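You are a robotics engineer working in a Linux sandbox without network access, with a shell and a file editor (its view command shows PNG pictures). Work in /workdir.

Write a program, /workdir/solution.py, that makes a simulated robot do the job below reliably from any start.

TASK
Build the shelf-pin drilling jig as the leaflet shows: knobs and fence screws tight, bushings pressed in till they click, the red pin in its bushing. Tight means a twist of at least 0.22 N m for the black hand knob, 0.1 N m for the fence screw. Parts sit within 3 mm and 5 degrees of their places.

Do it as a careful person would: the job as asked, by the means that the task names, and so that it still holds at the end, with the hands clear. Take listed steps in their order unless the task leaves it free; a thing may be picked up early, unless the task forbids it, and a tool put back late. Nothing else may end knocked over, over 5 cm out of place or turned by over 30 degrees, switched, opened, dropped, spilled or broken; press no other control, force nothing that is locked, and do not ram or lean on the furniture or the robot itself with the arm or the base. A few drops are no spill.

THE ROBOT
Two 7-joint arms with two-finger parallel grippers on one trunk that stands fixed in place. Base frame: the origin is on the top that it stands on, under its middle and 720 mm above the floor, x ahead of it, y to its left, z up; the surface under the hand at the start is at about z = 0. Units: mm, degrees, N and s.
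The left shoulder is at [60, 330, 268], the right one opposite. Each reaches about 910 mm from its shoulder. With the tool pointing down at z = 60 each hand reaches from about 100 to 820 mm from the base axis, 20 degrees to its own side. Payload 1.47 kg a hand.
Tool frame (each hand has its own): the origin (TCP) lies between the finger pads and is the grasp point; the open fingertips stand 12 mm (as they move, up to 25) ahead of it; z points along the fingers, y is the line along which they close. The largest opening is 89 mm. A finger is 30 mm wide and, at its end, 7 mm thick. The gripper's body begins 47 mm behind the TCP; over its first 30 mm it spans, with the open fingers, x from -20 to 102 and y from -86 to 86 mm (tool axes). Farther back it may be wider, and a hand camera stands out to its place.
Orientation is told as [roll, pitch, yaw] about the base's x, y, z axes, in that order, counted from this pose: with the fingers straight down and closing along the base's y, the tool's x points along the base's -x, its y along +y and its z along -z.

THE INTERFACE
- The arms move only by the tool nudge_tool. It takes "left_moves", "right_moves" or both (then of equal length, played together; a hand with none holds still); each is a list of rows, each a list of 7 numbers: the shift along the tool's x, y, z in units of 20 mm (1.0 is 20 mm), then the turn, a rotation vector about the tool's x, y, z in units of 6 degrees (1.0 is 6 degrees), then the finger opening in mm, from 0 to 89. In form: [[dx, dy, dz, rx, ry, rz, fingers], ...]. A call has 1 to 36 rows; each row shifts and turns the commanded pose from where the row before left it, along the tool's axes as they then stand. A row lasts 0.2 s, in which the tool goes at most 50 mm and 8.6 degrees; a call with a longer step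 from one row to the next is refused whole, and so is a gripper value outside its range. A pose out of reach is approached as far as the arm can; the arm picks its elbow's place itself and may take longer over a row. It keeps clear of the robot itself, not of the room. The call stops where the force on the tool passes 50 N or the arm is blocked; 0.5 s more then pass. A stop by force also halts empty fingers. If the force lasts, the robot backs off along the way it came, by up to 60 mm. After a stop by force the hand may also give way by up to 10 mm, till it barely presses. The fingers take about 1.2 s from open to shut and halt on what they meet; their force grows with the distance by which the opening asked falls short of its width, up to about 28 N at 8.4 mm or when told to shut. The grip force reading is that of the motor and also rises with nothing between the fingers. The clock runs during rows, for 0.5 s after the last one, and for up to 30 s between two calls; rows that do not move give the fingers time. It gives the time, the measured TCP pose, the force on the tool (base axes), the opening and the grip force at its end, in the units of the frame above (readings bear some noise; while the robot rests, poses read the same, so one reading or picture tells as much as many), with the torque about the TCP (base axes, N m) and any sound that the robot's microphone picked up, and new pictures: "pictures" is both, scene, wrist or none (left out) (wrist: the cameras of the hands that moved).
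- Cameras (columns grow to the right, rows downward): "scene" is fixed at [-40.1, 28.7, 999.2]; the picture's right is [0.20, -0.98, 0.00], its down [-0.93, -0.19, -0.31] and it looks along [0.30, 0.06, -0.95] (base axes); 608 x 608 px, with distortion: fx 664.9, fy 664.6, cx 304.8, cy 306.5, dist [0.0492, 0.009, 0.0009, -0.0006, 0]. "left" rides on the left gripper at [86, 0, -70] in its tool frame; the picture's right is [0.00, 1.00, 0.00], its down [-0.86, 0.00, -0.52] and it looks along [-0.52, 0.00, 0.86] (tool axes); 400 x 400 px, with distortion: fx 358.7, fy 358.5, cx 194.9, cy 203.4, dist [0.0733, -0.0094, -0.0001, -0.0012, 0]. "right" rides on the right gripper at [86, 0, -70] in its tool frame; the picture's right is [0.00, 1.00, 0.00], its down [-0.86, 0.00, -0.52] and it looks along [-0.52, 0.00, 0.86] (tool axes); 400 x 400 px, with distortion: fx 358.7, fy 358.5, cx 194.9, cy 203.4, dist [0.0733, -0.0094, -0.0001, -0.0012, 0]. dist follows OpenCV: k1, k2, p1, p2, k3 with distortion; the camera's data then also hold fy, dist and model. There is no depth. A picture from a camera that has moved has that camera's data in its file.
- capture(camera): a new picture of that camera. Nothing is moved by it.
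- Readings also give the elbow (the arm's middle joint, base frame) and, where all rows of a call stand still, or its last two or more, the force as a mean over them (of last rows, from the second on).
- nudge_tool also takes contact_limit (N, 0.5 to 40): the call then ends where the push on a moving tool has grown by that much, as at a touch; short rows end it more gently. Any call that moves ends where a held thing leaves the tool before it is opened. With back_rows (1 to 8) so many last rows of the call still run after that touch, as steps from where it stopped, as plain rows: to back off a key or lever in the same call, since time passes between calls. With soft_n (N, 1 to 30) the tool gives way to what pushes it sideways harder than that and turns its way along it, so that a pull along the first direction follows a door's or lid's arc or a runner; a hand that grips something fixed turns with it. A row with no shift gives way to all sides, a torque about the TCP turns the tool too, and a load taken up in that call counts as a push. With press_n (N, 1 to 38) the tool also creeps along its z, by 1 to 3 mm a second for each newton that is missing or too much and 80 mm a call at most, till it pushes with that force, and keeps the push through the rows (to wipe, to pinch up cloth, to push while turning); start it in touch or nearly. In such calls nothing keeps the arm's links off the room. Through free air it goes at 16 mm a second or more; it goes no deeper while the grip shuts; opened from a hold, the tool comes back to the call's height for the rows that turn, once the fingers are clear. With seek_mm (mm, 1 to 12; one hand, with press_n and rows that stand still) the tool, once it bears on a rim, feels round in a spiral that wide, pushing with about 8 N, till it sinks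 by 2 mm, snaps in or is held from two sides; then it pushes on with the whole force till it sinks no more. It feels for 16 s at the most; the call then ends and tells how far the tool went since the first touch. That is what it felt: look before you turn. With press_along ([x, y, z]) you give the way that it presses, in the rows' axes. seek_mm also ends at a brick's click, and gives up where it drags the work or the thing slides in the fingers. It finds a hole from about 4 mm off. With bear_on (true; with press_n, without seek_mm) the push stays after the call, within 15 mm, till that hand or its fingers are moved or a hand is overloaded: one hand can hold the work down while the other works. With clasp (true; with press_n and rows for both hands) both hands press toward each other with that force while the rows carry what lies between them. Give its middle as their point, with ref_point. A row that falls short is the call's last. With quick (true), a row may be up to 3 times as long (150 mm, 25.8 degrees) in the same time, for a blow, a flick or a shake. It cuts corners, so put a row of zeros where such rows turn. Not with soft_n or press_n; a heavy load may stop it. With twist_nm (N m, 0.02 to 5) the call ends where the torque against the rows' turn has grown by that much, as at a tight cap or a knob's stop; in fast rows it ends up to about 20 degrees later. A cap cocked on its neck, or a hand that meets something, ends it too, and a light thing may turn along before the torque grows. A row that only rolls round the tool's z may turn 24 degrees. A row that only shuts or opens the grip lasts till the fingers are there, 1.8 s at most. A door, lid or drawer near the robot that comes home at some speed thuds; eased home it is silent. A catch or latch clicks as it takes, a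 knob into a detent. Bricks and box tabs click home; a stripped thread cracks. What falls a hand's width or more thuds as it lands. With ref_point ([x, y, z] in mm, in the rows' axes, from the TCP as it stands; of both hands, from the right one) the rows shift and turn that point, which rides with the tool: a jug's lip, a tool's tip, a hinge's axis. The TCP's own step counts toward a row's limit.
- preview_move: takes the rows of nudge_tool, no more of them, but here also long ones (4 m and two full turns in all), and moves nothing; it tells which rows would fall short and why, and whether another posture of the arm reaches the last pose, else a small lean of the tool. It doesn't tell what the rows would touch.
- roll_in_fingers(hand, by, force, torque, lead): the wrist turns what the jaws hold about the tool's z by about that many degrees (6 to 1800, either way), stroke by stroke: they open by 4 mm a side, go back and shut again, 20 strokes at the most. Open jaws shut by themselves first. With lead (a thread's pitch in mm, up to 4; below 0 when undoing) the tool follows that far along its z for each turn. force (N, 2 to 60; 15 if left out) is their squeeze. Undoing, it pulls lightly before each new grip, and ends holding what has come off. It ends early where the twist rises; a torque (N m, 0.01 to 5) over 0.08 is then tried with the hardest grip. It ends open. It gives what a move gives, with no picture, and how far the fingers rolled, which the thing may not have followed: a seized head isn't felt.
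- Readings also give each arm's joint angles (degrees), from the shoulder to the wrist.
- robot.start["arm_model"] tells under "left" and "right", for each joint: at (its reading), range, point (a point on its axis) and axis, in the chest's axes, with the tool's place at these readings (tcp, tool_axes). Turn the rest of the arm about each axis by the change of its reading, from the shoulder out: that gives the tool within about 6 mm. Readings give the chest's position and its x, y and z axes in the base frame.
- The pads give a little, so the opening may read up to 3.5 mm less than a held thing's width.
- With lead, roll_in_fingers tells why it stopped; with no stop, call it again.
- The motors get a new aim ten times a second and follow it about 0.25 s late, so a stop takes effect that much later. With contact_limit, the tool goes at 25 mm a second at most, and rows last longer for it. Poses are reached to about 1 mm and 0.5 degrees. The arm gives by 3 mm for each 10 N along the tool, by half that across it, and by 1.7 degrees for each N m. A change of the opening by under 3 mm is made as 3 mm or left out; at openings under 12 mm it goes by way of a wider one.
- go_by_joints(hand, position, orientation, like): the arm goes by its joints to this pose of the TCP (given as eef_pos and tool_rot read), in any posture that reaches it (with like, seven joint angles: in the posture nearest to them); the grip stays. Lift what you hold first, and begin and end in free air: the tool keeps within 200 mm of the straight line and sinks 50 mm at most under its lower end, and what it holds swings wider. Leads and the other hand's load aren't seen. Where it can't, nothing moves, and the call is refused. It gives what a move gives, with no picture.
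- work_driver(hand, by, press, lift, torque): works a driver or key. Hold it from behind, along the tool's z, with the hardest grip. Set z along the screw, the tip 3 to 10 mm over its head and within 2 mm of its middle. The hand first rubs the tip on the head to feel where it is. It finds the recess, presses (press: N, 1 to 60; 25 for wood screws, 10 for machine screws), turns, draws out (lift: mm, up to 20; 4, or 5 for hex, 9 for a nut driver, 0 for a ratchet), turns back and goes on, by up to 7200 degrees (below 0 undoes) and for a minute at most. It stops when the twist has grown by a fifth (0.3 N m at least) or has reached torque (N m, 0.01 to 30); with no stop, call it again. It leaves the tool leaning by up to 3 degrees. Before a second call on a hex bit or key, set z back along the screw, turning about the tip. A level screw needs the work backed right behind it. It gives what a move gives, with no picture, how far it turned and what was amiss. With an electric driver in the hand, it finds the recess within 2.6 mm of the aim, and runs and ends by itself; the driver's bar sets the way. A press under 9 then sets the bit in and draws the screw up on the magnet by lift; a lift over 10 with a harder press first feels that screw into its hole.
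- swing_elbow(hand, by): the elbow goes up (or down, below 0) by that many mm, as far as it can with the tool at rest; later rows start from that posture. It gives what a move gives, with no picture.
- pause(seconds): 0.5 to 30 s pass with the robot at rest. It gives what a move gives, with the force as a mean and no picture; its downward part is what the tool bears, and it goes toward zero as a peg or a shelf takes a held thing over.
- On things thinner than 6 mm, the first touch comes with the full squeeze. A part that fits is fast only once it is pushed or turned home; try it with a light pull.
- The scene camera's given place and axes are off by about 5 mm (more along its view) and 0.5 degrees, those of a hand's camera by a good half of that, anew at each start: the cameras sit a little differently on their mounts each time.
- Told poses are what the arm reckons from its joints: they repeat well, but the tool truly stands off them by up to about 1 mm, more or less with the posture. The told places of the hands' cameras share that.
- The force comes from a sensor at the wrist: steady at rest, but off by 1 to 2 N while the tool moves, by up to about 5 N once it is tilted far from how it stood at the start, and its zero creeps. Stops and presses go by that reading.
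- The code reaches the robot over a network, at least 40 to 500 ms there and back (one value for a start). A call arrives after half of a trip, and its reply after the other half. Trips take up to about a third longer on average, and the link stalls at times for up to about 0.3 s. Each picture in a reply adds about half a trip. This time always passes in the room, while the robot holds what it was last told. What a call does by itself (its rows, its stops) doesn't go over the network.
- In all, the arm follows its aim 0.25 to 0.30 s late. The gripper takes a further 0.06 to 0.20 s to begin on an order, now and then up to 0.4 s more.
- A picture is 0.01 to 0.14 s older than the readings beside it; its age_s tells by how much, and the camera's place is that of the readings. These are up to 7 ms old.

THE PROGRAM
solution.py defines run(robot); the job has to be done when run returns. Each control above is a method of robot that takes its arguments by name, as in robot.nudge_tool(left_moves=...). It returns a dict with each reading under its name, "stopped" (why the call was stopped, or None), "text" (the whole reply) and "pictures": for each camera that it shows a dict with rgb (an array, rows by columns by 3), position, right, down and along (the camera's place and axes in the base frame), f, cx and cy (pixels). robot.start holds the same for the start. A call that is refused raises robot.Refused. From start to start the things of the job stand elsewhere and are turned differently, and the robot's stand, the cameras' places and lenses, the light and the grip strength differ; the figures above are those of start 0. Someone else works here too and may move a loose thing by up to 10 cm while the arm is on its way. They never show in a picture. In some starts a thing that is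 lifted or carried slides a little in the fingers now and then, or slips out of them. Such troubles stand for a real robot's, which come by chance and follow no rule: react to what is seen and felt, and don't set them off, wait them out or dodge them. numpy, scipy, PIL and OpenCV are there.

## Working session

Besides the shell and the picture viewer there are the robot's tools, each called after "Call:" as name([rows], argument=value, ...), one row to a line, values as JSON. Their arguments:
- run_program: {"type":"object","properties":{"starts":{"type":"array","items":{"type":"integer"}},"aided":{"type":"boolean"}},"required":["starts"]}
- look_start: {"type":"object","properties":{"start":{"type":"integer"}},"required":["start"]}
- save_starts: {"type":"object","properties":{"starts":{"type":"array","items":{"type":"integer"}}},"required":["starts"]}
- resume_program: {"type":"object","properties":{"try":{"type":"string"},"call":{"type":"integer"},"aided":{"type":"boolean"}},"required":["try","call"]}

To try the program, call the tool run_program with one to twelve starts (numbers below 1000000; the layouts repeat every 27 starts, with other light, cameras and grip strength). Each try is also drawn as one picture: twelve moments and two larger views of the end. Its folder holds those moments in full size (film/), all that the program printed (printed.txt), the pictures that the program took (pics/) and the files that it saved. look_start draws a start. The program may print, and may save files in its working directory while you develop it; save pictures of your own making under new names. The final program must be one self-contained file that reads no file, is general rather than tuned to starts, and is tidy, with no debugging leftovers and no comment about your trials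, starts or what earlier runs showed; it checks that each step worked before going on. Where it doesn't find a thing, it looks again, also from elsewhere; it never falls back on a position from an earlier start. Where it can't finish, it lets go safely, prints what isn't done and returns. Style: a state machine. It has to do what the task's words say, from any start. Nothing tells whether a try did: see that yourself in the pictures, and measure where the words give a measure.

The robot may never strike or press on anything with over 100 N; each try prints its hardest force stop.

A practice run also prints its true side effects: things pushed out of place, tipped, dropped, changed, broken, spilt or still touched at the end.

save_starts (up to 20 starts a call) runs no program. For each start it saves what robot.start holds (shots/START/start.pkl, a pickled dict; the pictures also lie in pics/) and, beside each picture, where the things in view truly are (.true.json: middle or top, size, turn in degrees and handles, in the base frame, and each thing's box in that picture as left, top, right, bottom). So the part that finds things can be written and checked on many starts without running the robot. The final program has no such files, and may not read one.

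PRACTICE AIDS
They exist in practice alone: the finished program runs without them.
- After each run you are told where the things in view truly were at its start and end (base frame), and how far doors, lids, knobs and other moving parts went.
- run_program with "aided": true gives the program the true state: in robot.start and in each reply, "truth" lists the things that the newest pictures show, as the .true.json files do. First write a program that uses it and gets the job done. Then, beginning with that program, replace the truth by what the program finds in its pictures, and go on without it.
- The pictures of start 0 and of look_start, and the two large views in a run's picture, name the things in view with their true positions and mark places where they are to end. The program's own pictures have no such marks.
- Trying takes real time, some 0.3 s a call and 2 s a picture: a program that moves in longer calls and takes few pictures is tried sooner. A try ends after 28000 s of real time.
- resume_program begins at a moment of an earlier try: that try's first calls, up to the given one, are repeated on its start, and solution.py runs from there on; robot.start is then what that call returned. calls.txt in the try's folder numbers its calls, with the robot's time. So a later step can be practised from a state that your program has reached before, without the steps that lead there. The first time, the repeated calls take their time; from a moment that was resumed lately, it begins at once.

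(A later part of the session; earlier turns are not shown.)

```bash
cd /workdir && sed -n 1,460p src/f_build.py
```

```text
# ---------------------------------------------------------------- the job

# Where a part belongs on the jig. rim: the height of its top as its foot meets the stud or the hole.
# mark: the outline of what receives it, with that outline's height.
Seat = namedtuple("Seat", "kind x y rim top mark")
SPACER_SEATS = [Seat(SPACER, BAR_X, y, STUD_TOP + 20, SPACER_TOP, None) for y in STUD_YS]
BAR_SEAT = Seat(BAR, BAR_X, 0, STUD_TOP + 18, BAR_TOP, None)
WASHER_SEATS = [Seat(WASHER, BAR_X, y, STUD_TOP + 2, WASHER_TOP, None) for y in STUD_YS]
KNOB_SEATS = [Seat(KNOB, BAR_X, y, STUD_TOP + 22.5, KNOB_TOP, None) for y in STUD_YS]
BUSHING_SEATS = [Seat(BUSHING, BAR_X, y, BAR_TOP + 25, BUSHING_TOP, (holes(6.2, [0]), BAR_TOP)) for y in BUSHING_YS]
PIN_SEAT = Seat(PIN, BAR_X, BUSHING_YS[-1], BUSHING_TOP + 47, PIN_TOP, (BUSHING.outlines, BUSHING_TOP))
FENCE_SEAT = Seat(FENCE, FENCE_X, 0, BASE_TOP + 20, FENCE_TOP, None)
SCREW_SEATS = [Seat(SCREW, FENCE_X, y, FENCE_TOP + 34, LOOSE_SCREW_TOP, (holes(3.3, [0]), FENCE_TOP)) for y in SCREW_YS]

# The places, round the one aimed at, at which a part is tried on its seat.
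PECKS = [np.zeros(2)] + [spot((0, 0, angle + 30 * ring), 1.2 * ring, 0) for ring in (1, 1.75) for angle in range(0, 360, 60)]
LOOKOUTS = [(330, 180), (380, 60), (280, 290), (450, 180)]
COLUMNS = post(SHOULDERS["left"], 600, 75, 600) + post(SHOULDERS["right"], 600, 75, 600) + post((0, 0), 600, 55, 600)
HANDOVER = np.array([290, 0, 330])
HALF_TURNS = np.arange(-720, 361, 180)
ATTEMPTS = 7


def plan_pushes(start, goal, tray, posts):
    """First pushes, best first, that lead a flat washer between the posts (x, y, radius) to the goal.

    Gives the end of each push, and how far to the side of the washer the shut fingers go behind it.
    A push is better if the fingers can rest on the tray from its start.
    """
    def margin(points):
        return (PARTS_TRAY.size[:2] - abs((points - tray[:2]) @ turn(tray[2])[:2, :2])).min(-1)

    nodes = np.array([start, goal, *(spot(tray, x, y) for x in range(-36, 13, 6) for y in range(-63, 64, 7))])
    lengths = np.linalg.norm(nodes - nodes[:, None], axis=2, keepdims=True) + 1e-9
    ways = (nodes - nodes[:, None]) / lengths
    lefts = ways[..., ::-1] * (-1, 1)
    ahead, aside = (np.einsum("ijk,ipk->ijp", axis, posts[:, :2] - nodes[:, None]) for axis in (ways, lefts))
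    washer = np.where(ahead > 0, np.hypot(np.maximum(ahead - lengths, 0), aside) - WASHER.size[0], np.inf)
    beyond = np.maximum(0, np.maximum(-35 - ahead, ahead - lengths + 8))
    sides, costs = (0, 4, -4, 8, -8), []
    for side in sides:
        room = (np.minimum(washer, np.hypot(beyond, np.maximum(0, abs(aside - side) - 15))) - posts[:, 2]).min(2)
        overlap = np.max([margin(nodes[:, None] - 16 * ways + (side + edge) * lefts) for edge in (-13, 13)], 0)
        costs.append(1 + lengths[..., 0] / 200 + 3 / room.clip(1e-3, 6) + 4 * ramp(overlap, 5, 1) + abs(side) / 100)
    best = np.where((lengths[..., 0] > 1) & (margin(nodes) > 3 + lengths[..., 0] / 14), np.min(costs, 0), np.inf)
    rest = np.where(np.arange(len(nodes)) == 1, 0, np.inf)
    for _ in range(5):
        rest = np.minimum(rest, (best + rest).min(1))
    totals = best[0] + rest
    return [(nodes[k], sides[np.argmin(costs, 0)[0, k]]) for k in np.argsort(totals)[:30] if totals[k] < 30]


class Builder:
    """What is known about the bench, and the steps of the job."""

    def __init__(self, robot):
        self.robot, self.left, self.right = robot, Hand(robot, "left"), Hand(robot, "right")
        self.jig, self.bench, self.seated, self.things, self.leaflet = None, None, [], [], []
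        self.doubted, self.surveys, self.troubles = [], 0, []
        self.wanted, self.unchecked, self.stand = None, None, None

    # ------------------------------------------------------------ knowing where things are

    def pose_of(self, seat):
        return np.array([*spot(self.jig, seat.x, seat.y), self.jig[2], seat.top])

    @property
    def trays(self):
        return [thing for thing in self.things if thing.kind in (BUSHING_TRAY, PARTS_TRAY)]

    @property
    def tray(self):
        for thing in self.things:
            if thing.kind is PARTS_TRAY:
                return thing
        raise Trouble("the parts tray is not in sight")

    @property
    def pegs(self):
        return [spot(thing.pose, *peg) for thing in self.things if thing.kind is PARTS_TRAY for peg in PEGS]

    def floor_at(self, place):
        """The height of the table, the base or the tray under this place."""
        low = np.array([[*place[:2], 1]])
        return max([0] + [thing.pose[3] for thing in (Thing(BASE, self.jig), *self.trays) if clearance(low, thing.blocks) < 0])

    def jig_blocks(self, jig):
        """The studs and the seated parts of a jig with this pose."""
        parts = [Thing(seat.kind, (*spot(jig, seat.x, seat.y), jig[2], seat.top)) for seat in self.seated]
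        studs = [post(spot(jig, BAR_X, y), STUD_TOP, 4, STUD_TOP - BASE_TOP) for y in STUD_YS]
        return [block for blocks in studs + [part.blocks for part in parts] for block in blocks]

    def obstacles(self, but=(), margin=0):
        """The blocks of all that is known; but for the base and the trays, they are swollen by the margin."""
        if self.jig is None:
            return COLUMNS
        things = [thing for thing in self.things if thing not in but]
        floors = Thing(BASE, self.jig).blocks + [thing.blocks[0] for thing in things if thing in self.trays]
        blocks = [part for thing in things if thing not in self.trays for part in thing.blocks]
        blocks += [box((*thing.pose[:3], STAND_TOP), STAND_SIZE) for thing in things if thing.kind is DRIVER]
        blocks += [part for peg in self.pegs for part in post(peg, PEG_TOP, PEG_RADIUS, PEG_TOP)]
        return floors + swollen(blocks + COLUMNS + self.leaflet + self.jig_blocks(self.jig), margin)

    def fit_jig(self, view, jig, reach, blocks=()):
        """The pose of the jig, measured by its base and the parts on it, and the share of their edges that shows."""
        parts = [outline._replace(points=outline.points + (seat.x, seat.y, seat.top - BASE_TOP))
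                 for seat in self.seated if seat.kind in (BAR, BUSHING, FENCE) for outline in seat.kind.outlines]
        blocks = [*self.jig_blocks(jig), *blocks]
        whole, share = fit([view], BASE_CLOSE_UP + parts, jig, reach, blocks, (1, 1, 1, 0))
        base, own_share = fit([view], BASE_CLOSE_UP, whole, 2, blocks, (1, 1, 1, 0))
        return base if own_share > 0.7 and apart(base, whole) < 2 else whole, share

    def spot_jig(self, view, centre, half):
        """The pose of the jig, if this view shows it anywhere round this place."""
        if BAR_SEAT not in self.seated:
            return next((base.pose for base in find(BASE, [view], centre, half) if base.score > 0.4), None)
        guesses = find_board(BASE.size, "not table", [view], centre, half, BASE_TOP)[:3]
        fits = [self.fit_jig(view, (*spot(guess, x, y), *guess[2:]), 6)
                for guess, _ in guesses for x in (-6, 6) for y in range(-30, 31, 10)]
        return next((pose for pose, share in sorted(fits, key=lambda pair: -pair[1]) if share > 0.55), None)

    def look_from(self, hand, place, height, yaw=ALONG):
        self.travel(hand, (*place[:2], height), yaw)
        view = hand.look()
        view.blocks += self.leaflet
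        return view

    def find_jig(self):
        """Finds the base, looking from one place after another."""
        self.use(self.left, WIDE)
        for lookout in LOOKOUTS:
            view = self.look_from(self.left, lookout, HIGH)
            jig = self.spot_jig(view, lookout, (170, 260))
            if jig is not None:
                self.jig, self.bench = jig, jig if self.bench is None else self.bench
                self.things = self.things or find(BAR, [view], spot(jig, 130, 0), 130, least=0.3)[:1]
                return
        raise Trouble("the base is not in sight")

    def calibrate(self, hand):
        """Learns how the camera sits from views all round the base, and the fingertips' height by touch."""
        self.use(hand, WIDE)
        middle = spot(self.jig, 30, 0)
        low, high = hand.yaw_range(middle)
        yaws = [yaw for yaw in range(90, -451, -90) if low - 5 < yaw < high + 5]
        views = [self.look_from(hand, middle, 130, yaw) for yaw in yaws]
        views += [self.look_from(hand, middle - 50 * turn(yaw)[:2, 0], 250, yaw) for yaw in yaws[::-1] if yaw % 180 == 0]
        bars = [(BAR.outlines, thing.pose) for thing in self.things if thing.kind is BAR]
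        correction, _ = fit_mount(views, [(BASE_CLOSE_UP, self.jig), *bars])
        for view in views:
            view.remount(correction)
        pose, share = fit(views, BASE_CLOSE_UP, self.jig, 10, free=(1, 1, 1, 0))
        if share < 0.7:
            raise Trouble("the views of the base do not agree")
        self.jig = pose
        hand.calibrate(views, correction)
        hand.opening = 24
        self.travel(hand, (*spot(self.jig, -23, 0), BASE_TOP + 33), ALONG)
        hand.slide(BASE_TOP + 18, 0.7, 2.5)
        excess = hand.tcp[2] - fingertips(hand.width) - BASE_TOP
        if abs(excess) > 2.5:
            raise Trouble("the base is not felt")
        hand.shift_readings((0, 0, excess))
        hand.slide(LOW, 30)

    def survey(self):
        """Looks over the bench and notes all that is not yet on the jig; each time from other places."""
        shift = spot((0, 0, 130 * self.surveys), 35 * (self.surveys > 0), 0)
        sights = []
        for hand, places, nearer in ((self.left, [(30, 340), (80, 420), (130, 340), (130, 130), (60, 130)], [(-70, 110)]),
                                     (self.right, [(110, -190), (10, -220)], [(60, -440), (-70, -150)])):
            self.use(hand, WIDE)
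            sights.append([self.look_from(hand, spot(self.bench, *place) + shift, HIGH)
                           for place in places + nearer * (self.surveys > 0)])
        self.surveys += 1
        left, middle, right, everywhere = sights[0][:3], sights[0][3:5], sights[1][:2], sum(sights, [])
        self.leaflet = self.leaflet or find_leaflet(left + middle, spot(self.bench, 250, 0), (100, 160))
        for view in everywhere:
            view.blocks += COLUMNS + self.leaflet + self.jig_blocks(self.jig)
        self.things, missed = self.trays, []
        for kind, count, views, centre, half in (
                (BUSHING_TRAY, 1, left, (30, 280), 80), (PARTS_TRAY, 1, right, (30, -280), 80),
                (BAR, 1, middle, (60, 0), (210, 160)), (FENCE, 1, middle, (60, 0), (210, 160)),
                (SPACER, 2, left + middle, (90, 170), (240, 320)), (KNOB, 2, left + middle, (90, 170), (240, 320)),
                (BUSHING, 6, left + middle, (50, 170), (200, 320)), (PIN, 1, right, (30, -250), 170),
                (WASHER, 2, right, (30, -250), 170), (SCREW, 2, right, (30, -250), 170),
                (DRIVER, 1, right, (110, -260), 150)):
            count -= sum(known.kind is kind for known in (*self.things, *self.seated, self.unchecked) if known)
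            if count > 0:
                found = self.sift(find(kind, views, spot(self.bench, *centre), half, self.pegs, 0.4))[:count]
                self.things += found
                if sum(not self.doubts(thing) for thing in found) < count or kind is self.wanted:
                    missed.append((kind, found, count))
        for kind, found, count in missed:
            self.search_bench(kind, everywhere, found, count)

    def search_bench(self, kind, views, found, count):
        """Makes up the count of a kind, of which these are found in their usual places, from all over the bench."""
        region = spot(self.bench, 30, -65), (240, 470)
        self.things = [thing for thing in self.things if thing not in found]
        found = self.sift(found + find(kind, views, *region, self.pegs, 0.4))[:count]
        sure = [thing for thing in found if thing.share > 0.7 and not self.doubts(thing)]
        if kind.body and len(sure) < count:
            masks = self.obstacles(margin=4) + swollen([part for thing in sure for part in thing.blocks], 3)
            found = self.sift(found + find_fallen(kind, views, *region, self.floor_at, masks))
        self.things += found[:count]

    def sift(self, things):
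        """The things, best first, without those that would reach into something or into a better one."""
        solids = [box(other.pose, other.kind.size) for other in (Thing(BASE, self.jig), *self.things) if not other.is_round]
        solids += self.jig_blocks(self.jig) + COLUMNS + swollen(self.leaflet, 20)
        pegs = [block for peg in self.pegs for block in post(peg, 40, PEG_RADIUS, 40)]
        kept = []
        for thing in sorted(things, key=self.merit, reverse=True):
            room = clearance(thing.point(1)[None], solids + pegs * (thing.kind.size != WASHER.size))
            rivals = kept + [other for other in self.things if other.is_round and self.merit(other) > self.merit(thing)]
            if room >= (0 if thing.is_round else 5) and all(apart(thing.middle, other.middle) > 16 for other in rivals):
                kept.append(thing)
        return kept

    def doubts(self, thing):
        """How often something like this thing has turned out not to be there."""
        return sum(apart(thing.middle, other.middle) < 6 and (thing.tilt > 0) == (other.tilt > 0) for other in self.doubted)

    def merit(self, thing):
        return thing.share * thing.score - 0.25 * self.doubts(thing)

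    def sight_jig(self, hand, seat, height=LOW):
        """Goes over the seat and measures the jig from there; gives the view."""
        self.use(hand)
        for _ in range(3):
            pose = self.pose_of(seat)
            view = self.look_from(hand, pose, height, pose[2] + ALONG)
            jig, share = self.fit_jig(view, self.jig, 5, self.load_in(hand, view).blocks if hand.load else [])
            if share < 0.6:
                jig = self.spot_jig(self.look_from(hand, spot(self.jig, 0, 60), HIGH), self.jig[:2], 130)
            self.jig = self.jig if jig is None else jig
            if share >= 0.6 and apart(self.pose_of(seat), pose) < 4:
                return view
        raise Trouble("the jig is not where it was")

    @staticmethod
    def load_in(hand, view):
        """The held thing, where it is thought to be in this view."""
        x, y, top = view.tcp + view.tool @ hand.load.offset
        return Thing(hand.load.kind, (x, y, bearing((0, 0), -view.tool[:2, 0]) + hand.load.skew, top))

    def is_seen_on(self, hand, seat, proud):
        """Looks, from two heights if need be, whether the part is on its seat or stands this proud of it."""
        for height in (LOW, LOW + 40):
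            view = self.sight_jig(hand, seat, height)
            expected = Thing(seat.kind, self.pose_of(seat) + (0, 0, 0, proud))
            seen = expected.measured([view], 2, self.jig_blocks(self.jig))
            if seen.share > 0.4 and apart(seen.pose, expected.pose) < 2:
                return True
        return False

    # ------------------------------------------------------------ moving about

    def other(self, hand):
        return self.right if hand is self.left else self.left

    def use(self, hand, opening=None):
        """Gets the other hand out of this one's way."""
        self.park(self.other(hand))
        if opening and not hand.load:
            hand.opening = opening

    def park(self, hand):
        if not hand.is_parked:
            self.travel(hand, PARKS[hand.side], ALONG)
            hand.unwind()

    def travel(self, hand, place, yaw):
        """Goes up, across and down; close to its own shoulder, the arm swings its elbow out before it goes down."""
        route = self.plan_route(hand, place, yaw)
        if route and place[2] < LOW + 50 and apart(place, SHOULDERS[hand.side]) < 218:
            hand.move(*route)
            hand.swing_out()
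            route = []
        hand.move(*route, (place, yaw))

    def plan_route(self, hand, place, yaw):
        """The first route, up and across to over a place, that keeps clear of all tall things."""
        if apart(hand.aim, place) < 8 and abs(hand.yaw - yaw) < 6:
            return []
        tall = [part for part in self.obstacles() if part.origin[2] + part.high[2] > PIN_TOP + 5]
        routes = []
        for level in (LOW, HIGH):
            first, last = max(level, hand.aim[2]), max(level, place[2])
            up, over = (*hand.aim[:2], max(first, last)), (*place[:2], max(first, last))
            routes.append([(up, hand.yaw), (over, yaw)])
            routes.append([(up, hand.yaw), (over, np.clip(hand.yaw, *hand.yaw_range(place))), (over, yaw)])
            if self.jig is not None and self.other(hand).is_parked:
                pivot = spot(self.jig, 30, 0)
                turns = np.clip((hand.yaw, yaw), *hand.yaw_range(pivot))
                routes.append([((*hand.aim[:2], first), hand.yaw), ((*pivot, first), turns[0]),
                               ((*pivot, last), turns[1]), ((*place[:2], last), yaw)])
        routes = [route for route in routes if all(hand.reaches(at) for at, _ in route)] or routes

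        def room(route):
            steps = hand.line(route, 30, 15)[len(hand.line(route[:1], 30, 15)) - 1:]
            return min(15, *(clearance(hand.shape(*step)[::3], tall) for step in steps))

        return routes[0] if room(routes[0]) >= 15 else max(routes, key=lambda route: round(room(route) / 3))

    # ------------------------------------------------------------ taking things

    def next_thing(self, kind):
        """The thing of this kind to take next. Washers on pegs come first, then the one nearest the tray's corner."""
        choice = [thing for thing in self.things if thing.kind.size == kind.size]
        if not choice:
            raise Trouble(f"no {kind.name} is in sight")
        if kind is WASHER:
            corner = self.corner(self.right)
            choice.sort(key=lambda washer: (washer.pose[3] != PEG_TOP, apart(washer.pose, corner)))
        return choice[0]

    def hand_for(self, kind):
        """The hand that holds a thing, else the nearer one, unless its arm cannot fold so far."""
        for hand in (self.left, self.right):
            if hand.load:
                return hand
        reaches = {hand: apart(self.next_thing(kind).pose, SHOULDERS[hand.side]) for hand in (self.left, self.right)}
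        swaps = sum(isinstance(trouble, OutOfReach) for trouble in self.troubles) + (min(reaches.values()) < 188)
        return sorted(reaches, key=reaches.get)[int(swaps % 2)]

    def roomiest_yaw(self, hand, places, yaws, opening, but):
        """The yaw at which the hand has most room with its TCP at these places, and that room."""
        low, high = hand.yaw_range(places[0])
        tips = places[0][2] - fingertips(opening)
        blocks = [part for part in self.obstacles(but)
                  if part.origin[2] + part.high[2] > tips and clearance(np.array(places), [part]) < 200]
        rooms = {yaw: min(9, *(clearance(hand.shape(place, turn(yaw) @ DOWN, opening), blocks) for place in places))
                 for yaw in [yaw for yaw in yaws if low < yaw < high] or yaws}
        yaw = max(rooms, key=lambda yaw: rooms[yaw] - abs(yaw - ALONG) / 150)
        return yaw, rooms[yaw]

    def grip_pose(self, hand, thing):
        """The place of the TCP and the yaw at which the thing is to be gripped."""
        x, y, heading, top = thing.pose
        place = np.array([x, y, top - thing.kind.bite + fingertips(2 * thing.kind.size[0])])
        if not thing.is_round:
            return place, heading + ALONG
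        yaws = heading + HALF_TURNS if thing.kind is LEANING_WASHER or thing.tilt else range(-450, 91, 10)
        return place, self.roomiest_yaw(hand, [place], yaws, hand.opening, [thing])[0]

    def revise(self, thing, found):
        """Replaces what was known of a thing by what a close look has found."""
        self.things.remove(thing)
        if not found:
            self.doubted.append(thing)
            raise Trouble(f"the {thing.kind.name} is not where it was")
        self.things.insert(0, found[0])
        return found[0]

    def examine(self, hand, kind):
        """Brings the hand over a thing of this kind and measures it from there."""
        thing = self.next_thing(kind)
        if thing.is_round and (thing.tilt or self.troubles and kind is not WASHER):
            thing = self.examine_fallen(hand, thing)
        if thing.tilt:
            return thing
        _, yaw = self.grip_pose(hand, thing)
        for _ in range(3):
            top = thing.pose[3]
            views = [self.look_from(hand, thing.pose, height, yaw) for height in (max(LOW, top + 110), top + 75)]
            if kind is WASHER:
                tray = self.tray.measured(views, 3)
                self.tray.pose = tray.pose if tray.share > 0.6 else self.tray.pose
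            if kind is DRIVER or thing.is_round:
                found = find(kind, views, thing.pose[:2], 15, self.pegs, 0.42, [thing], [top] * (top not in kind.tops))
            else:
                found = [seen for seen in [thing.measured(views, 6)] if seen.share > 0.55]
            before, thing = thing, self.revise(thing, found)
            earlier, (_, yaw) = yaw, self.grip_pose(hand, thing)
            if apart(thing.pose, before.pose) < 10 and abs(yaw - earlier) < 25:
                break
        if kind is FENCE and fit(views, FENCE.outlines[1:], thing.pose, 2)[1] < 0.15:
            thing = self.revise(thing, [fallen(FENCE, *thing.middle, thing.pose[2], 90)])
        return thing

    def fetch(self, hand, kind):
        """Finds a thing of this kind and takes it."""
        self.use(hand, 2 * kind.size[0] + (26 if kind is DRIVER else 11))
        if hand.is_swung or abs(hand.joints[2]) > 80:
            self.park(hand)
        if kind is WASHER:
            return self.fetch_washer(hand)
        thing = self.examine(hand, kind)
        if thing.tilt:
            return self.take_fallen(hand, thing)
        return self.take(hand, thing, *self.grip_pose(hand, thing))

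    def get(self, seat):
        """Gives a hand that holds this seat's part upright."""
        self.wanted = seat.kind
        for _ in range(8):
            hand = self.hand_for(seat.kind)
            if not hand.load:
                if not seat.kind.body:
                    self.use(hand, 60)
                    self.sight_jig(hand, seat)
                self.fetch(hand, seat.kind)
            elif hand.load.tilt > 70:
                self.hand_over(hand)
            elif hand.load.tilt or hand.load.failures > 1:
                self.set_down(hand)
            else:
                return hand
        raise Trouble(f"the {seat.kind.name} does not come upright")

    def take(self, hand, thing, place, yaw):
        """Grips a thing from above and lifts it clear."""
        kind = thing.kind
        if self.roomiest_yaw(hand, [place], [yaw], hand.opening, [thing, *self.trays])[1] < 2:
            hand.opening = 2 * kind.size[0] + 6
        self.pinch(hand, thing, place, yaw)
        if abs(hand.width - 2 * kind.size[0]) > 2.5:
            self.doubted.append(thing)
            raise Trouble(f"the fingers missed the {kind.name}")
        self.lift(hand, thing, AWRY * (kind is LEANING_WASHER or thing.tilt > 0))

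    @staticmethod
    def pinch(hand, thing, place, yaw):
        slack = 9 if thing.tilt else 2.5
        hand.settle((*place[:2], thing.blocks[0].origin[2] + 10 + fingertips(hand.opening)), yaw)
        if hand.slide(place[2], 2, 3) and hand.slide(place[2], 1, 3) and hand.tcp[2] > place[2] + slack:
            raise Trouble(f"the fingers do not get round the {thing.kind.name}")
        hand.grip(0)

    def lift(self, hand, thing, tilt):
        """Lifts the gripped thing, giving way sideways where it sticks."""
        kind, height = thing.kind, hand.aim[2]
        self.things.remove(thing)
        offset = hand.tool.T @ (thing.middle + (0, 0, kind.size[2] / 2) - hand.tcp) * (1, 0, 1)
        hand.load = Load(kind, float(hand.width), offset, thing.pose[2] - hand.yaw, hand.tcp, hand.yaw, tilt)
        for _ in range(6):
            if not hand.slide(height + (90 if kind is DRIVER else 25), 4, 12):
                return
            push = hand.reading("contact_force") * (1, 1, 0)
            hand.glide(hand.aim + push / max(np.linalg.norm(push), 1), 1)
        self.let_go(hand)
        raise Trouble(f"the {kind.name} does not come free")

    @staticmethod
    def let_go(hand, height=LOW):
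        load, hand.load = hand.load, None
        hand.grip(min(WIDE, load.width + (26 if load.kind is DRIVER else 9)))
        hand.stand_up()
        hand.slide(hand.aim[2] + 20, 8)
        hand.slide(max(height, hand.aim[2]), 30)

    def put_back(self, hand):
        """Puts the load down where it came from."""
        load = hand.load
        self.travel(hand, load.origin + (0, 0, 90), load.yaw)
        hand.slide(load.origin[2] - 5, 2, 4)
```

```bash
cd /workdir && sed -n 460,920p src/f_build.py
```

```text
        hand.slide(load.origin[2] - 5, 2, 4)
        self.let_go(hand)

    # ------------------------------------------------------------ things that have fallen over

    def examine_fallen(self, hand, thing):
        """Measures a round part that may have fallen, from all sides on which the hand has room."""
        kind, place, (low, high) = thing.kind, thing.middle + (0, 0, 115), hand.yaw_range(thing.middle)
        yaws = [yaw for yaw in np.linspace(high - 5, low + 55, 4)
                if self.roomiest_yaw(hand, [place], [yaw], hand.opening, [thing])[1] > 8]
        views = [self.look_from(hand, place, place[2], yaw) for yaw in yaws] or [self.look_from(hand, place, HIGH)]
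        tops, masks = {*kind.tops, self.floor_at(place) + kind.size[2]}, self.obstacles([thing], 1.5)
        found = find(kind, views, place[:2], 15, self.pegs, 0.4, tops=tops)
        if not found:
            found = [fit_fallen(kind, views, seen.middle, self.floor_at(seen.middle), 0.5, masks)
                     for seen in find_fallen(kind, views, place[:2], 30, self.floor_at, masks)[:1]]
        return self.revise(thing, found)

    def take_fallen(self, hand, thing):
        """Grips a fallen part so that it can be turned upright; where there is no room for that, grips it anyhow."""
        body, heading = thing.kind.body, thing.pose[2]
        if not body:
            point, width, yaws = thing.middle + 60 * thing.axes[:, 1] + (0, 0, 4), 20, [heading + ALONG]
        elif thing.tilt > 135:
            point, width, yaws = thing.point(body.free + 6), 2 * body.cylinders[-1][0], range(-450, 91, 10)
        elif thing.tilt > 70:
            point, width, yaws = thing.point(body.free + 15), 2 * body.cylinders[-1][0], [hand.allowed_yaw(thing.middle, heading)]
        else:
            point, width, yaws = thing.point(6), 2 * thing.kind.size[0], [hand.allowed_yaw(thing.middle, heading + 180)]
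        grips = [self.rate_grip(hand, thing, point, yaws, width + spare) for spare in (11, 6)]
        is_neat = max(grips)[0] > 1
        if not is_neat and body:
            for angle in range(0, 360, 30):
                yaw = hand.allowed_yaw(thing.middle, heading + angle)
                grips += [self.rate_grip(hand, thing, thing.middle + aside * turn(yaw)[:, 0], [yaw],
                                         self.girth(thing, yaw) + 6, 0.5 * (angle % 90 > 0)) for aside in range(-12, 13, 3)]
        _, hand.opening, yaw, place = max(grips)
        self.pinch(hand, thing, np.array(place), yaw)
        if hand.width < 3.5:
            self.doubted.append(thing)
            raise Trouble(f"the fingers missed the {thing.kind.name}")
        self.lift(hand, thing, thing.tilt if is_neat and abs(hand.width - width) < 3 else AWRY)

    @staticmethod
    def girth(thing, yaw):
        """How wide the fingers must open for a fallen round part at this yaw."""
        return 2 * abs((np.vstack(thing.solids()) - thing.middle) @ turn(yaw)[:, 1]).max()

    def rate_grip(self, hand, thing, point, yaws, opening, handicap=0):
        """The merit, the opening, the best yaw and the place of a grip that reaches a little below this point."""
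        floor, tips = self.floor_at(thing.middle), fingertips(opening)
        place = np.array([*point[:2], max(point[2] - 6, floor + 3.5) + tips])
        yaw, room = self.roomiest_yaw(hand, [place], yaws, opening, [thing])
        merit = min(room, 3.4) - apart(point, thing.middle) / 200 - handicap
        return merit, opening, yaw, (*place[:2], max(point[2] - 6, floor - 0.5) + tips)

    def present(self, hand, middle, yaw, axes):
        """Brings the middle of the load to a place, with the tool swung from this yaw to these axes."""
        place = middle - axes @ (hand.load.offset + (0, 0, hand.load.kind.size[2] / 2))
        self.use(hand)
        self.travel(hand, place + (0, 0, 30), yaw)
        hand.swing(hand.aim, axes)
        hand.swing(place, axes)

    def set_down(self, hand):
        """Puts a part down in front of the base, swung towards upright if its tilt is known, to be taken anew."""
        load, sign = hand.load, 1 if hand is self.left else -1
        if not load.kind.body:
            self.put_back(hand)
            return self.survey()
        if load.kind.size == WASHER.size:
            return self.lay_flat(hand, spot(self.corner(self.right), 18, 0))
        place = np.array([np.clip(self.jig[0] - 105, 110, 140), 95 * sign, 45])
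        lean = min(load.tilt, 40) * (load.tilt > AWRY)
        yaw = 90 * sign - 180 if lean else hand.allowed_yaw(place, ALONG - load.skew)
        self.present(hand, place, yaw, turn(yaw) @ DOWN @ turn(lean, "y"))
        hand.slide(hand.aim[2] - 47, 1.5, 2.5)
        self.let_go(hand)
        self.things.insert(0, fallen(load.kind, *place[:2], load.kind.size[2] / 2, 0, AWRY))

    def hand_over(self, giver):
        """One hand holds a fallen part out sideways, and the other takes it by its top."""
        taker, sign, yaw = (self.right, -1, 0) if giver is self.left else (self.left, 1, -360)
        load, kind, lean = giver.load, giver.load.kind, min(giver.load.tilt, 90)
        width, height = 2 * kind.size[0], kind.size[2]
        ahead = fingertips(width) - (min(kind.bite, kind.body.free - 2) if kind.body else kind.bite)
        held = -180 - 90 * sign if kind.body else -180
        self.present(giver, HANDOVER, held, turn(sign * lean, "x") @ turn(held) @ DOWN)
        axes = turn(sign * (lean - load.tilt), "x") @ DOWN
        top = giver.tcp + giver.tool @ (load.offset + (0, 0, height / 2)) - axes[:, 2] * height / 2
        taker.opening = width + 11
        self.travel(taker, top - (ahead + 60) * axes[:, 2], yaw)
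        taker.swing(taker.aim, axes)
        taker.swing(top - (ahead + 18) * axes[:, 2], axes)
        taker.glide(top - ahead * axes[:, 2], 1.5, 4)
        taker.grip(0)
        if abs(taker.width - width) > 2.5:
            taker.grip(width + 11)
            taker.swing(taker.aim - 60 * axes[:, 2], axes)
            giver.load = load._replace(tilt=AWRY)
            raise Trouble(f"the {kind.name} does not go from hand to hand")
        offset = np.array([0, 0, (top - taker.tcp) @ axes[:, 2]])
        origin = load.origin + turn(load.yaw) @ DOWN @ load.offset
        taker.load = Load(kind, width, offset, load.skew, np.array([*origin[:2], height + offset[2]]),
                          taker.allowed_yaw(origin, load.yaw + 180))
        self.let_go(giver)
        self.park(giver)
        taker.stand_up()
        if not kind.body:
            self.put_back(taker)
            self.things.insert(0, Thing(kind, (*origin[:2], load.yaw + load.skew, height)))

    # ------------------------------------------------------------ washers that are off their pegs

    def fetch_washer(self, hand):
        """A flat washer is too thin to pinch: it is pushed out over a corner of the tray and taken there."""
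        for _ in range(12):
            hand.opening = 34
            washer = self.examine(hand, WASHER)
            if washer.pose[3] == PEG_TOP or washer.kind is LEANING_WASHER or washer.tilt:
                return self.take(hand, washer, *self.grip_pose(hand, washer))
            corner = self.corner(hand)
            inward, aside = turn(corner[2])[:2, :2].T @ (washer.pose[:2] - corner[:2])
            if inward < 7.5 and abs(aside) < 4:
                return self.take(hand, washer, *self.corner_grip(hand, corner)[:2])
            self.push(hand, washer, spot(corner, 6, 0))
        raise Trouble("the washer does not get to the tray's corner")

    def corner(self, hand):
        """The roomier of the tray's corners by the pegs, with the heading that points into the tray."""
        pose, (width, length, _) = self.tray.pose, PARTS_TRAY.size
        corners = [(*spot(pose, -width, -sign * length), pose[2] + 45 * sign) for sign in (1, -1)]
        return max(corners, key=lambda corner: self.corner_grip(hand, corner)[2])

    def corner_grip(self, hand, corner):
        place = np.array([*spot(corner, -4.2, 0), PARTS_TRAY.size[2] - 3.3 + fingertips(24)])
        washers = [thing for thing in self.things if thing.kind.size == WASHER.size]
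        return place, *self.roomiest_yaw(hand, [place], corner[2] + HALF_TURNS, 34, [self.tray, *washers])

    def lay_flat(self, hand, place):
        """Puts down on the tray a washer that is held aslant."""
        top = PARTS_TRAY.size[2] + WASHER.size[2]
        self.travel(hand, (*place, top + 40), ALONG)
        hand.slide(top + 2 - hand.load.offset[2], 1, 1.5)
        self.let_go(hand, 0)
        self.things.insert(0, Thing(WASHER, (*place, 0, top)))

    def push(self, hand, washer, goal):
        """Pushes a flat washer one straight stretch towards the goal, with the side of the shut fingers."""
        others = [(*thing.pose[:2], thing.kind.size[0]) for thing in self.things if thing.is_round and thing is not washer]
        posts = np.array([(*peg, PEG_RADIUS) for peg in self.pegs] + others)
        height = PARTS_TRAY.size[2] + fingertips(0)
        if washer.pose[3] != PARTS_TRAY.size[2] + WASHER.size[2]:
            raise Trouble("the washer lies where it cannot be picked up")
        for end, side in plan_pushes(washer.pose[:2], goal, self.tray.pose, posts):
            heading = bearing(washer.pose, end)
            first, last = (np.array([*spot((*place[:2], heading), -behind, side), height])
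                           for place, behind in ((washer.pose, 23), (end, 19)))
            yaw, room = self.roomiest_yaw(hand, [first, last], heading + ALONG + HALF_TURNS, 0, [washer])
            if room > 1:
                break
        else:
            raise Trouble("there is no room to push the washer")
        hand.opening = 0
        self.travel(hand, first + (0, 0, 50), yaw)
        hand.settle(first + (0, 0, 15), yaw)
        hand.slide(height - 3, 1, 2)
        if hand.tcp[2] > height + 0.7:
            raise Trouble("the fingers do not get behind the washer")
        if hand.tcp[2] > height - 1.8:
            hand.glide(hand.aim + (*(last - hand.tcp)[:2], 0), 3, 22, press_n=3)
        else:
            hand.settle(first, yaw)
            hand.glide(hand.aim + 12 * turn(heading)[:, 0], 2, 8)
        washer.pose[:2] = spot((*hand.tcp[:2], heading), 19, -side)
        hand.glide(np.array([*spot((*hand.aim[:2], heading), -2, 0), height + 6]), 3)
        hand.slide(height + 50, 20)

    # ------------------------------------------------------------ putting things in place

    @staticmethod
    def sight_load(hand, view, expected):
        """Notes how the load has shifted; one view cannot tell along from down, so down is taken till its height is felt."""
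        load, is_felt = hand.load, hand.load.failures > 0
        pose, share = fit_held(view, load.kind.outlines, expected.pose, (1, is_felt, not expected.is_round, not is_felt))
        if share > 0.65:
            x, y, z = view.tool.T @ (pose - expected.pose)[[0, 1, 3]]
            hand.load = load._replace(offset=load.offset + (x * (abs(x) > 1.8), y, z * (z > 1.8)),
                                      skew=load.skew + pose[2] - expected.pose[2])

    def carry_to(self, hand, seat):
        """Brings the held part over its seat; gives the pose at which it is to go down."""
        view = self.sight_jig(hand, seat)
        expected = self.load_in(hand, view)
        self.sight_load(hand, view, expected)
        pose = self.pose_of(seat)
        if seat.mark:
            outlines, height = seat.mark
            mark, share = fit([view], outlines, (*pose[:3], height), 2, expected.blocks)
            if share > 0.5 and apart(mark, pose) < 1.5:
                pose[:2] = mark[:2]
        return pose

    @staticmethod
    def insert(hand, pose, rim):
        """Feels the held thing past the rim, trying round about, and lowers it till it rests."""
        load = hand.load
        yaw = hand.yaw if Thing(load.kind, pose).is_round else pose[2] - load.skew
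        offset = turn(yaw) @ DOWN @ load.offset
        is_plug = load.kind in (BUSHING, PIN, FENCE, SCREW)
        height = rim + 10
        for peck in PECKS[:2] if is_plug else PECKS:
            hand.settle(np.array([*(pose[:2] + peck), height]) - offset, yaw)
            rests = hand.slide(max(rim - 6, pose[3] - 4) - offset[2], 0.8, 2.5)
            if rests and is_plug and hand.tcp[2] + offset[2] > pose[3] + 1:
                hand.seek()
            if not rests or pose[3] + 1.8 < hand.tcp[2] + offset[2] < rim - 2.2:
                rests = hand.slide(pose[3] - 5 - offset[2], 3, 5)
            top = hand.tcp[2] + offset[2]
            if not rests:
                raise Trouble(f"the seat of the {load.kind.name} is not felt")
            if top < max(rim - 5, pose[3] + 1.8):
                return top
            height = max(top, rim) + 3
            hand.slide(height - offset[2], 3)
        hand.load = load._replace(offset=load.offset + (0, 0, np.clip(top - rim, -4, 8)), failures=load.failures + 1)
        raise Trouble(f"the {load.kind.name} does not go in")

    def set_on(self, seat):
        """Sets a part on its seat, unless that is done and only the check is due; gives the hand that is there."""
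        if seat is self.unchecked:
            return self.left
        hand = self.get(seat)
        pose = self.carry_to(hand, seat)
        self.insert(hand, pose + (0, 0, 0, 7.5 * (seat.kind is KNOB)), seat.rim)
        if seat.kind is KNOB:
            hand.slide(hand.aim[2] - 2.3, 1)
            hand.roll(240, 15, twist_nm=0.2)
        self.unchecked = seat
        self.let_go(hand, 0 if seat.kind in (BUSHING, SCREW) else LOW)
        return hand

    def confirm(self, seat, is_there):
        self.unchecked = None
        if not is_there:
            raise Trouble(f"the {seat.kind.name} is not on its seat")
        self.seated.append(seat)

    def fit_part(self, seat):
        """Sets a part on its seat and sees that it is there. A knob is only started on its thread."""
        self.confirm(seat, self.is_seen_on(self.set_on(seat), seat, 6.5 * (seat.kind is KNOB)))

    def set_screw(self, seat):
        """Drops a screw into its hole and feels that it stands there."""
        self.confirm(seat, abs(self.press(self.set_on(seat), seat, 0)[0] - seat.top) < 2.5)

    def press(self, hand, seat, force):
        """Touches a part with the shut fingers, and presses on it; gives its height and whether it clicked."""
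        self.use(hand)
        hand.opening = 0
        place = self.pose_of(seat)
        self.travel(hand, (*place[:2], seat.top + 14 + fingertips(0)), place[2] + ALONG)
        hand.grip(0)
        if hand.slide(seat.top - 5 + fingertips(0), 1, 3) and force:
            hand.slide(hand.aim[2] - 18, 1, force)
        felt = hand.tcp[2] - fingertips(0), hand.heard_click
        hand.slide(LOW, 30)
        return felt

    def fit_bushing(self, seat):
        """Drops a bushing into its hole and presses it home till it clicks."""
        height, clicked = self.press(self.set_on(seat), seat, 36)
        if height > seat.top + 0.6 and not clicked:
            raise Trouble("the bushing did not click")
        self.confirm(seat, height > seat.top - 3)

    def tighten_knob(self, seat):
        """Runs a knob down and tightens it, while the other hand holds the jig by the guide bar."""
        hand, helper = (self.left, self.right) if seat.y > 0 else (self.right, self.left)
        self.use(helper, 54)
        hold = BAR_SEAT._replace(y=-np.sign(seat.y) * 80)
        self.sight_jig(helper, hold)
        x, y, heading, _ = self.pose_of(hold)
        yaw = heading + (ALONG if helper is self.left else ALONG - 180)
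        self.travel(helper, (x, y, BAR_TOP + 35), yaw)
        helper.settle(np.array([x, y, BAR_TOP + 32]), yaw)
        if helper.slide(BAR_TOP - 14 + fingertips(36), 3, 5):
            raise Trouble("the fingers do not get round the guide bar")
        helper.grip(0)
        hand.opening = 45
        place = self.pose_of(seat)
        first = hand.yaw_range(place)[1] - 15
        view = self.look_from(hand, place, LOW, first)
        knob = Thing(KNOB, place + (0, 0, 0, 7))
        jig, share = self.fit_jig(view, self.jig, 4, knob.blocks)
        if share > 0.5:
            place = spot(jig, seat.x, seat.y)
        hand.settle(np.array([*place[:2], KNOB_TOP + 40]), first)
        if hand.slide(KNOB_TOP + 15, 3, 5):
            raise Trouble("the fingers do not get round the knob")
        twist = self.screw_down(hand)
        hand.slide(LOW, 20)
        helper.grip(54)
        helper.slide(LOW, 20)
        self.park(helper)
        if twist < 0.27:
            raise Trouble("the knob is not tight")
        if abs(self.press(hand, seat, 0)[0] - KNOB_TOP) > 1.5:
            raise Trouble("the knob is not down")

    @staticmethod
    def screw_down(hand):
        """Turns the knob stroke by stroke till it is tight; gives the greatest twist."""
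        first, height, snug, greatest = hand.yaw, hand.aim[2], False, 0
        for _ in range(18):
            slack = hand.twist
            hand.grip(0)
            if abs(hand.width - 2 * KNOB.size[0]) > 2.5:
                raise Trouble("the fingers missed the knob")
            if snug:
                while greatest < KNOB_TWIST and first - hand.yaw < 2 * LOBE:
                    hand.roll(5, 5)
                    greatest = max(greatest, hand.twist - slack)
            else:
                hand.slide(height - 1, 1)
                hand.roll(5 * LOBE, twist_nm=0.1)
            snug = snug or bool(hand.reply["stopped"])
            hand.grip(45)
            if greatest > 0.27:
                break
            hand.slide(height, 2)
            hand.roll(-LOBE * np.floor((first + 10 - hand.yaw) / LOBE))
            first = hand.yaw
        return greatest

    # ------------------------------------------------------------ the driver

    def take_driver(self):
        if not self.right.load:
            self.fetch(self.right, DRIVER)
            self.stand = self.stand or self.right.load

    def sight_bit(self, view):
        """Takes the held driver to be where its bit is, which is in line with both ends of its panel."""
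        hand, length = self.right, DRIVER.size[2]
        pose = np.array([*view.tcp[:2], *self.load_in(hand, view).pose[2:]])
        slid, share = fit_held(view, DRIVER.outlines[:1], pose, (1, 0, 1, 1))
        if share > 0.6 and slid[3] < pose[3] - 2:
            pose[3] = slid[3]
        (upper, one), (lower, other) = (fit([view], [end], pose, 4, free=(1, 1, 1, 0)) for end in DRIVER.outlines)
        if min(one, other) > 0.6:
            tip = lower + (lower - upper) * (length - PANEL_FOOT) / (PANEL_FOOT - PANEL_TOP)
            offset = view.tool.T @ ((*tip[:2], pose[3] - length) - view.tcp) - (0, 0, length)
            hand.load = hand.load._replace(offset=offset)

    def drive_screw(self, seat):
        """Sets the bit on a screw and runs the driver till its clutch clicks."""
        hand = self.right
        self.take_driver()
        for peck in PECKS[:7]:
            self.sight_bit(self.sight_jig(hand, seat, HIGH - 20))
            pose = self.pose_of(seat)
            yaw = pose[2] + ALONG
            tip = turn(yaw) @ DOWN @ (hand.load.offset + (0, 0, DRIVER.size[2]))
            hand.settle(np.array([*(pose[:2] + 2 * peck), LOOSE_SCREW_TOP + 12]) - tip, yaw)
            hand.slide(FENCE_TOP - 3 - tip[2], 1, 3)
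            touch = hand.tcp[2]
            hand.slide(hand.aim[2] + 7, 3)
            hand.note(self.robot.work_driver(hand=hand.side, by=3600, press=12, lift=4, torque=0.3), astray=True)
            done = hand.heard_click and hand.tcp[2] < max(SCREW_TOP - 1 - tip[2], touch - 4.5)
            hand.slide(hand.aim[2] + 20, 4)
            if done:
                return
        raise Trouble("the screw is not tight")

    def stow_driver(self):
        """Puts the driver's bit back into the hole in the middle of its stand."""
        hand, taken = self.right, self.stand
        self.take_driver()
        view = self.look_from(hand, taken.origin, HIGH - 20, taken.yaw)
        self.sight_bit(view)
        stand, share = fit([view], STAND_OUTLINES, (*taken.origin[:2], taken.yaw + taken.skew, STAND_TOP), 8,
                           self.load_in(hand, view).blocks, (1, 1, 1, 0))
        if share < 0.5:
            raise Trouble("the driver's stand is not where it was")
        pose = np.array([*stand[:2], taken.yaw + taken.skew, DRIVER_TOP])
        if self.insert(hand, pose, STAND_TOP + DRIVER.size[2]) > DRIVER_TOP + 25:
            raise Trouble("the driver does not go into its stand")
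        self.let_go(hand, HIGH)
        self.things.append(Thing(DRIVER, pose))

    # ------------------------------------------------------------ the state machine

    def clear_hands(self):
        for hand in (self.right, self.left):
            self.park(hand)

    def free_hands(self):
        """Lifts the hands off the work, the higher one first; one that has a load keeps it."""
        for hand in sorted((self.left, self.right), key=lambda hand: -hand.aim[2]):
            if not hand.load and hand.aim[2] < LOW - 5:
                hand.grip(min(WIDE, hand.width + 10))
            hand.stand_up()
            if hand.aim[2] < LOW - 5:
                hand.slide(LOW, 10)
            if not (hand.load and hand.load.kind is DRIVER):
                self.park(hand)

    def recover(self):
        """Frees the hands and, unless one of them has a load, looks round anew."""
        self.free_hands()
        if not (self.left.load or self.right.load):
            self.find_jig()
            if self.surveys:
                self.survey()

    def give_up(self):
        """Puts down what is held where it came from, and clears the hands."""
        self.free_hands()
        for hand in (self.left, self.right):
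            if hand.load:
                self.put_back(hand)
        self.clear_hands()

    def states(self):
        """The states of the job in the leaflet's order, each with its action."""
        left, right = self.left, self.right
        states = {"clear the hands": self.clear_hands, "find the jig": self.find_jig,
                  "calibrate the left hand": partial(self.calibrate, left),
                  "calibrate the right hand": partial(self.calibrate, right), "survey the bench": self.survey}
        for name, action, seats in (
                ("fit spacer", self.fit_part, SPACER_SEATS), ("fit guide bar", self.fit_part, [BAR_SEAT]),
                ("fit washer", self.fit_part, WASHER_SEATS), ("start knob", self.fit_part, KNOB_SEATS),
                ("tighten knob", self.tighten_knob, KNOB_SEATS[::-1]),
                ("press in bushing", self.fit_bushing, BUSHING_SEATS), ("fit pin", self.fit_part, [PIN_SEAT]),
                ("fit fence", self.fit_part, [FENCE_SEAT]), ("set screw", self.set_screw, SCREW_SEATS)):
            states.update({f"{name} {number}": partial(action, seat) for number, seat in enumerate(seats, 1)})
        states["take the driver"] = self.take_driver
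        states.update({f"drive screw {n}": partial(self.drive_screw, seat) for n, seat in enumerate(SCREW_SEATS, 1)})
        return {**states, "put the driver back": self.stow_driver, "withdraw": self.clear_hands}


def run(robot):
    """Goes from state to state; a state that fails leads to "recover" and back, or to "give up"."""
    builder = Builder(robot)
    actions = builder.states()
    pending = list(actions)
    actions.update({"recover": builder.recover, "give up": builder.give_up})
    state = pending[0]
    while state != "end":
        try:
            actions[state]()
        except (Trouble, robot.Refused) as trouble:
            print(f"{state}: {trouble}")
            builder.troubles.append(trouble)
            state = "end" if state == "give up" else "recover" if len(builder.troubles) < ATTEMPTS else "give up"
            continue
        if state == pending[0]:
            pending, builder.troubles = pending[1:], []
        state = "end" if state == "give up" or not pending else pending[0]
    print(f'Not done: "{pending[0]}" and all that follows it.' if pending else "The jig is built.")
```

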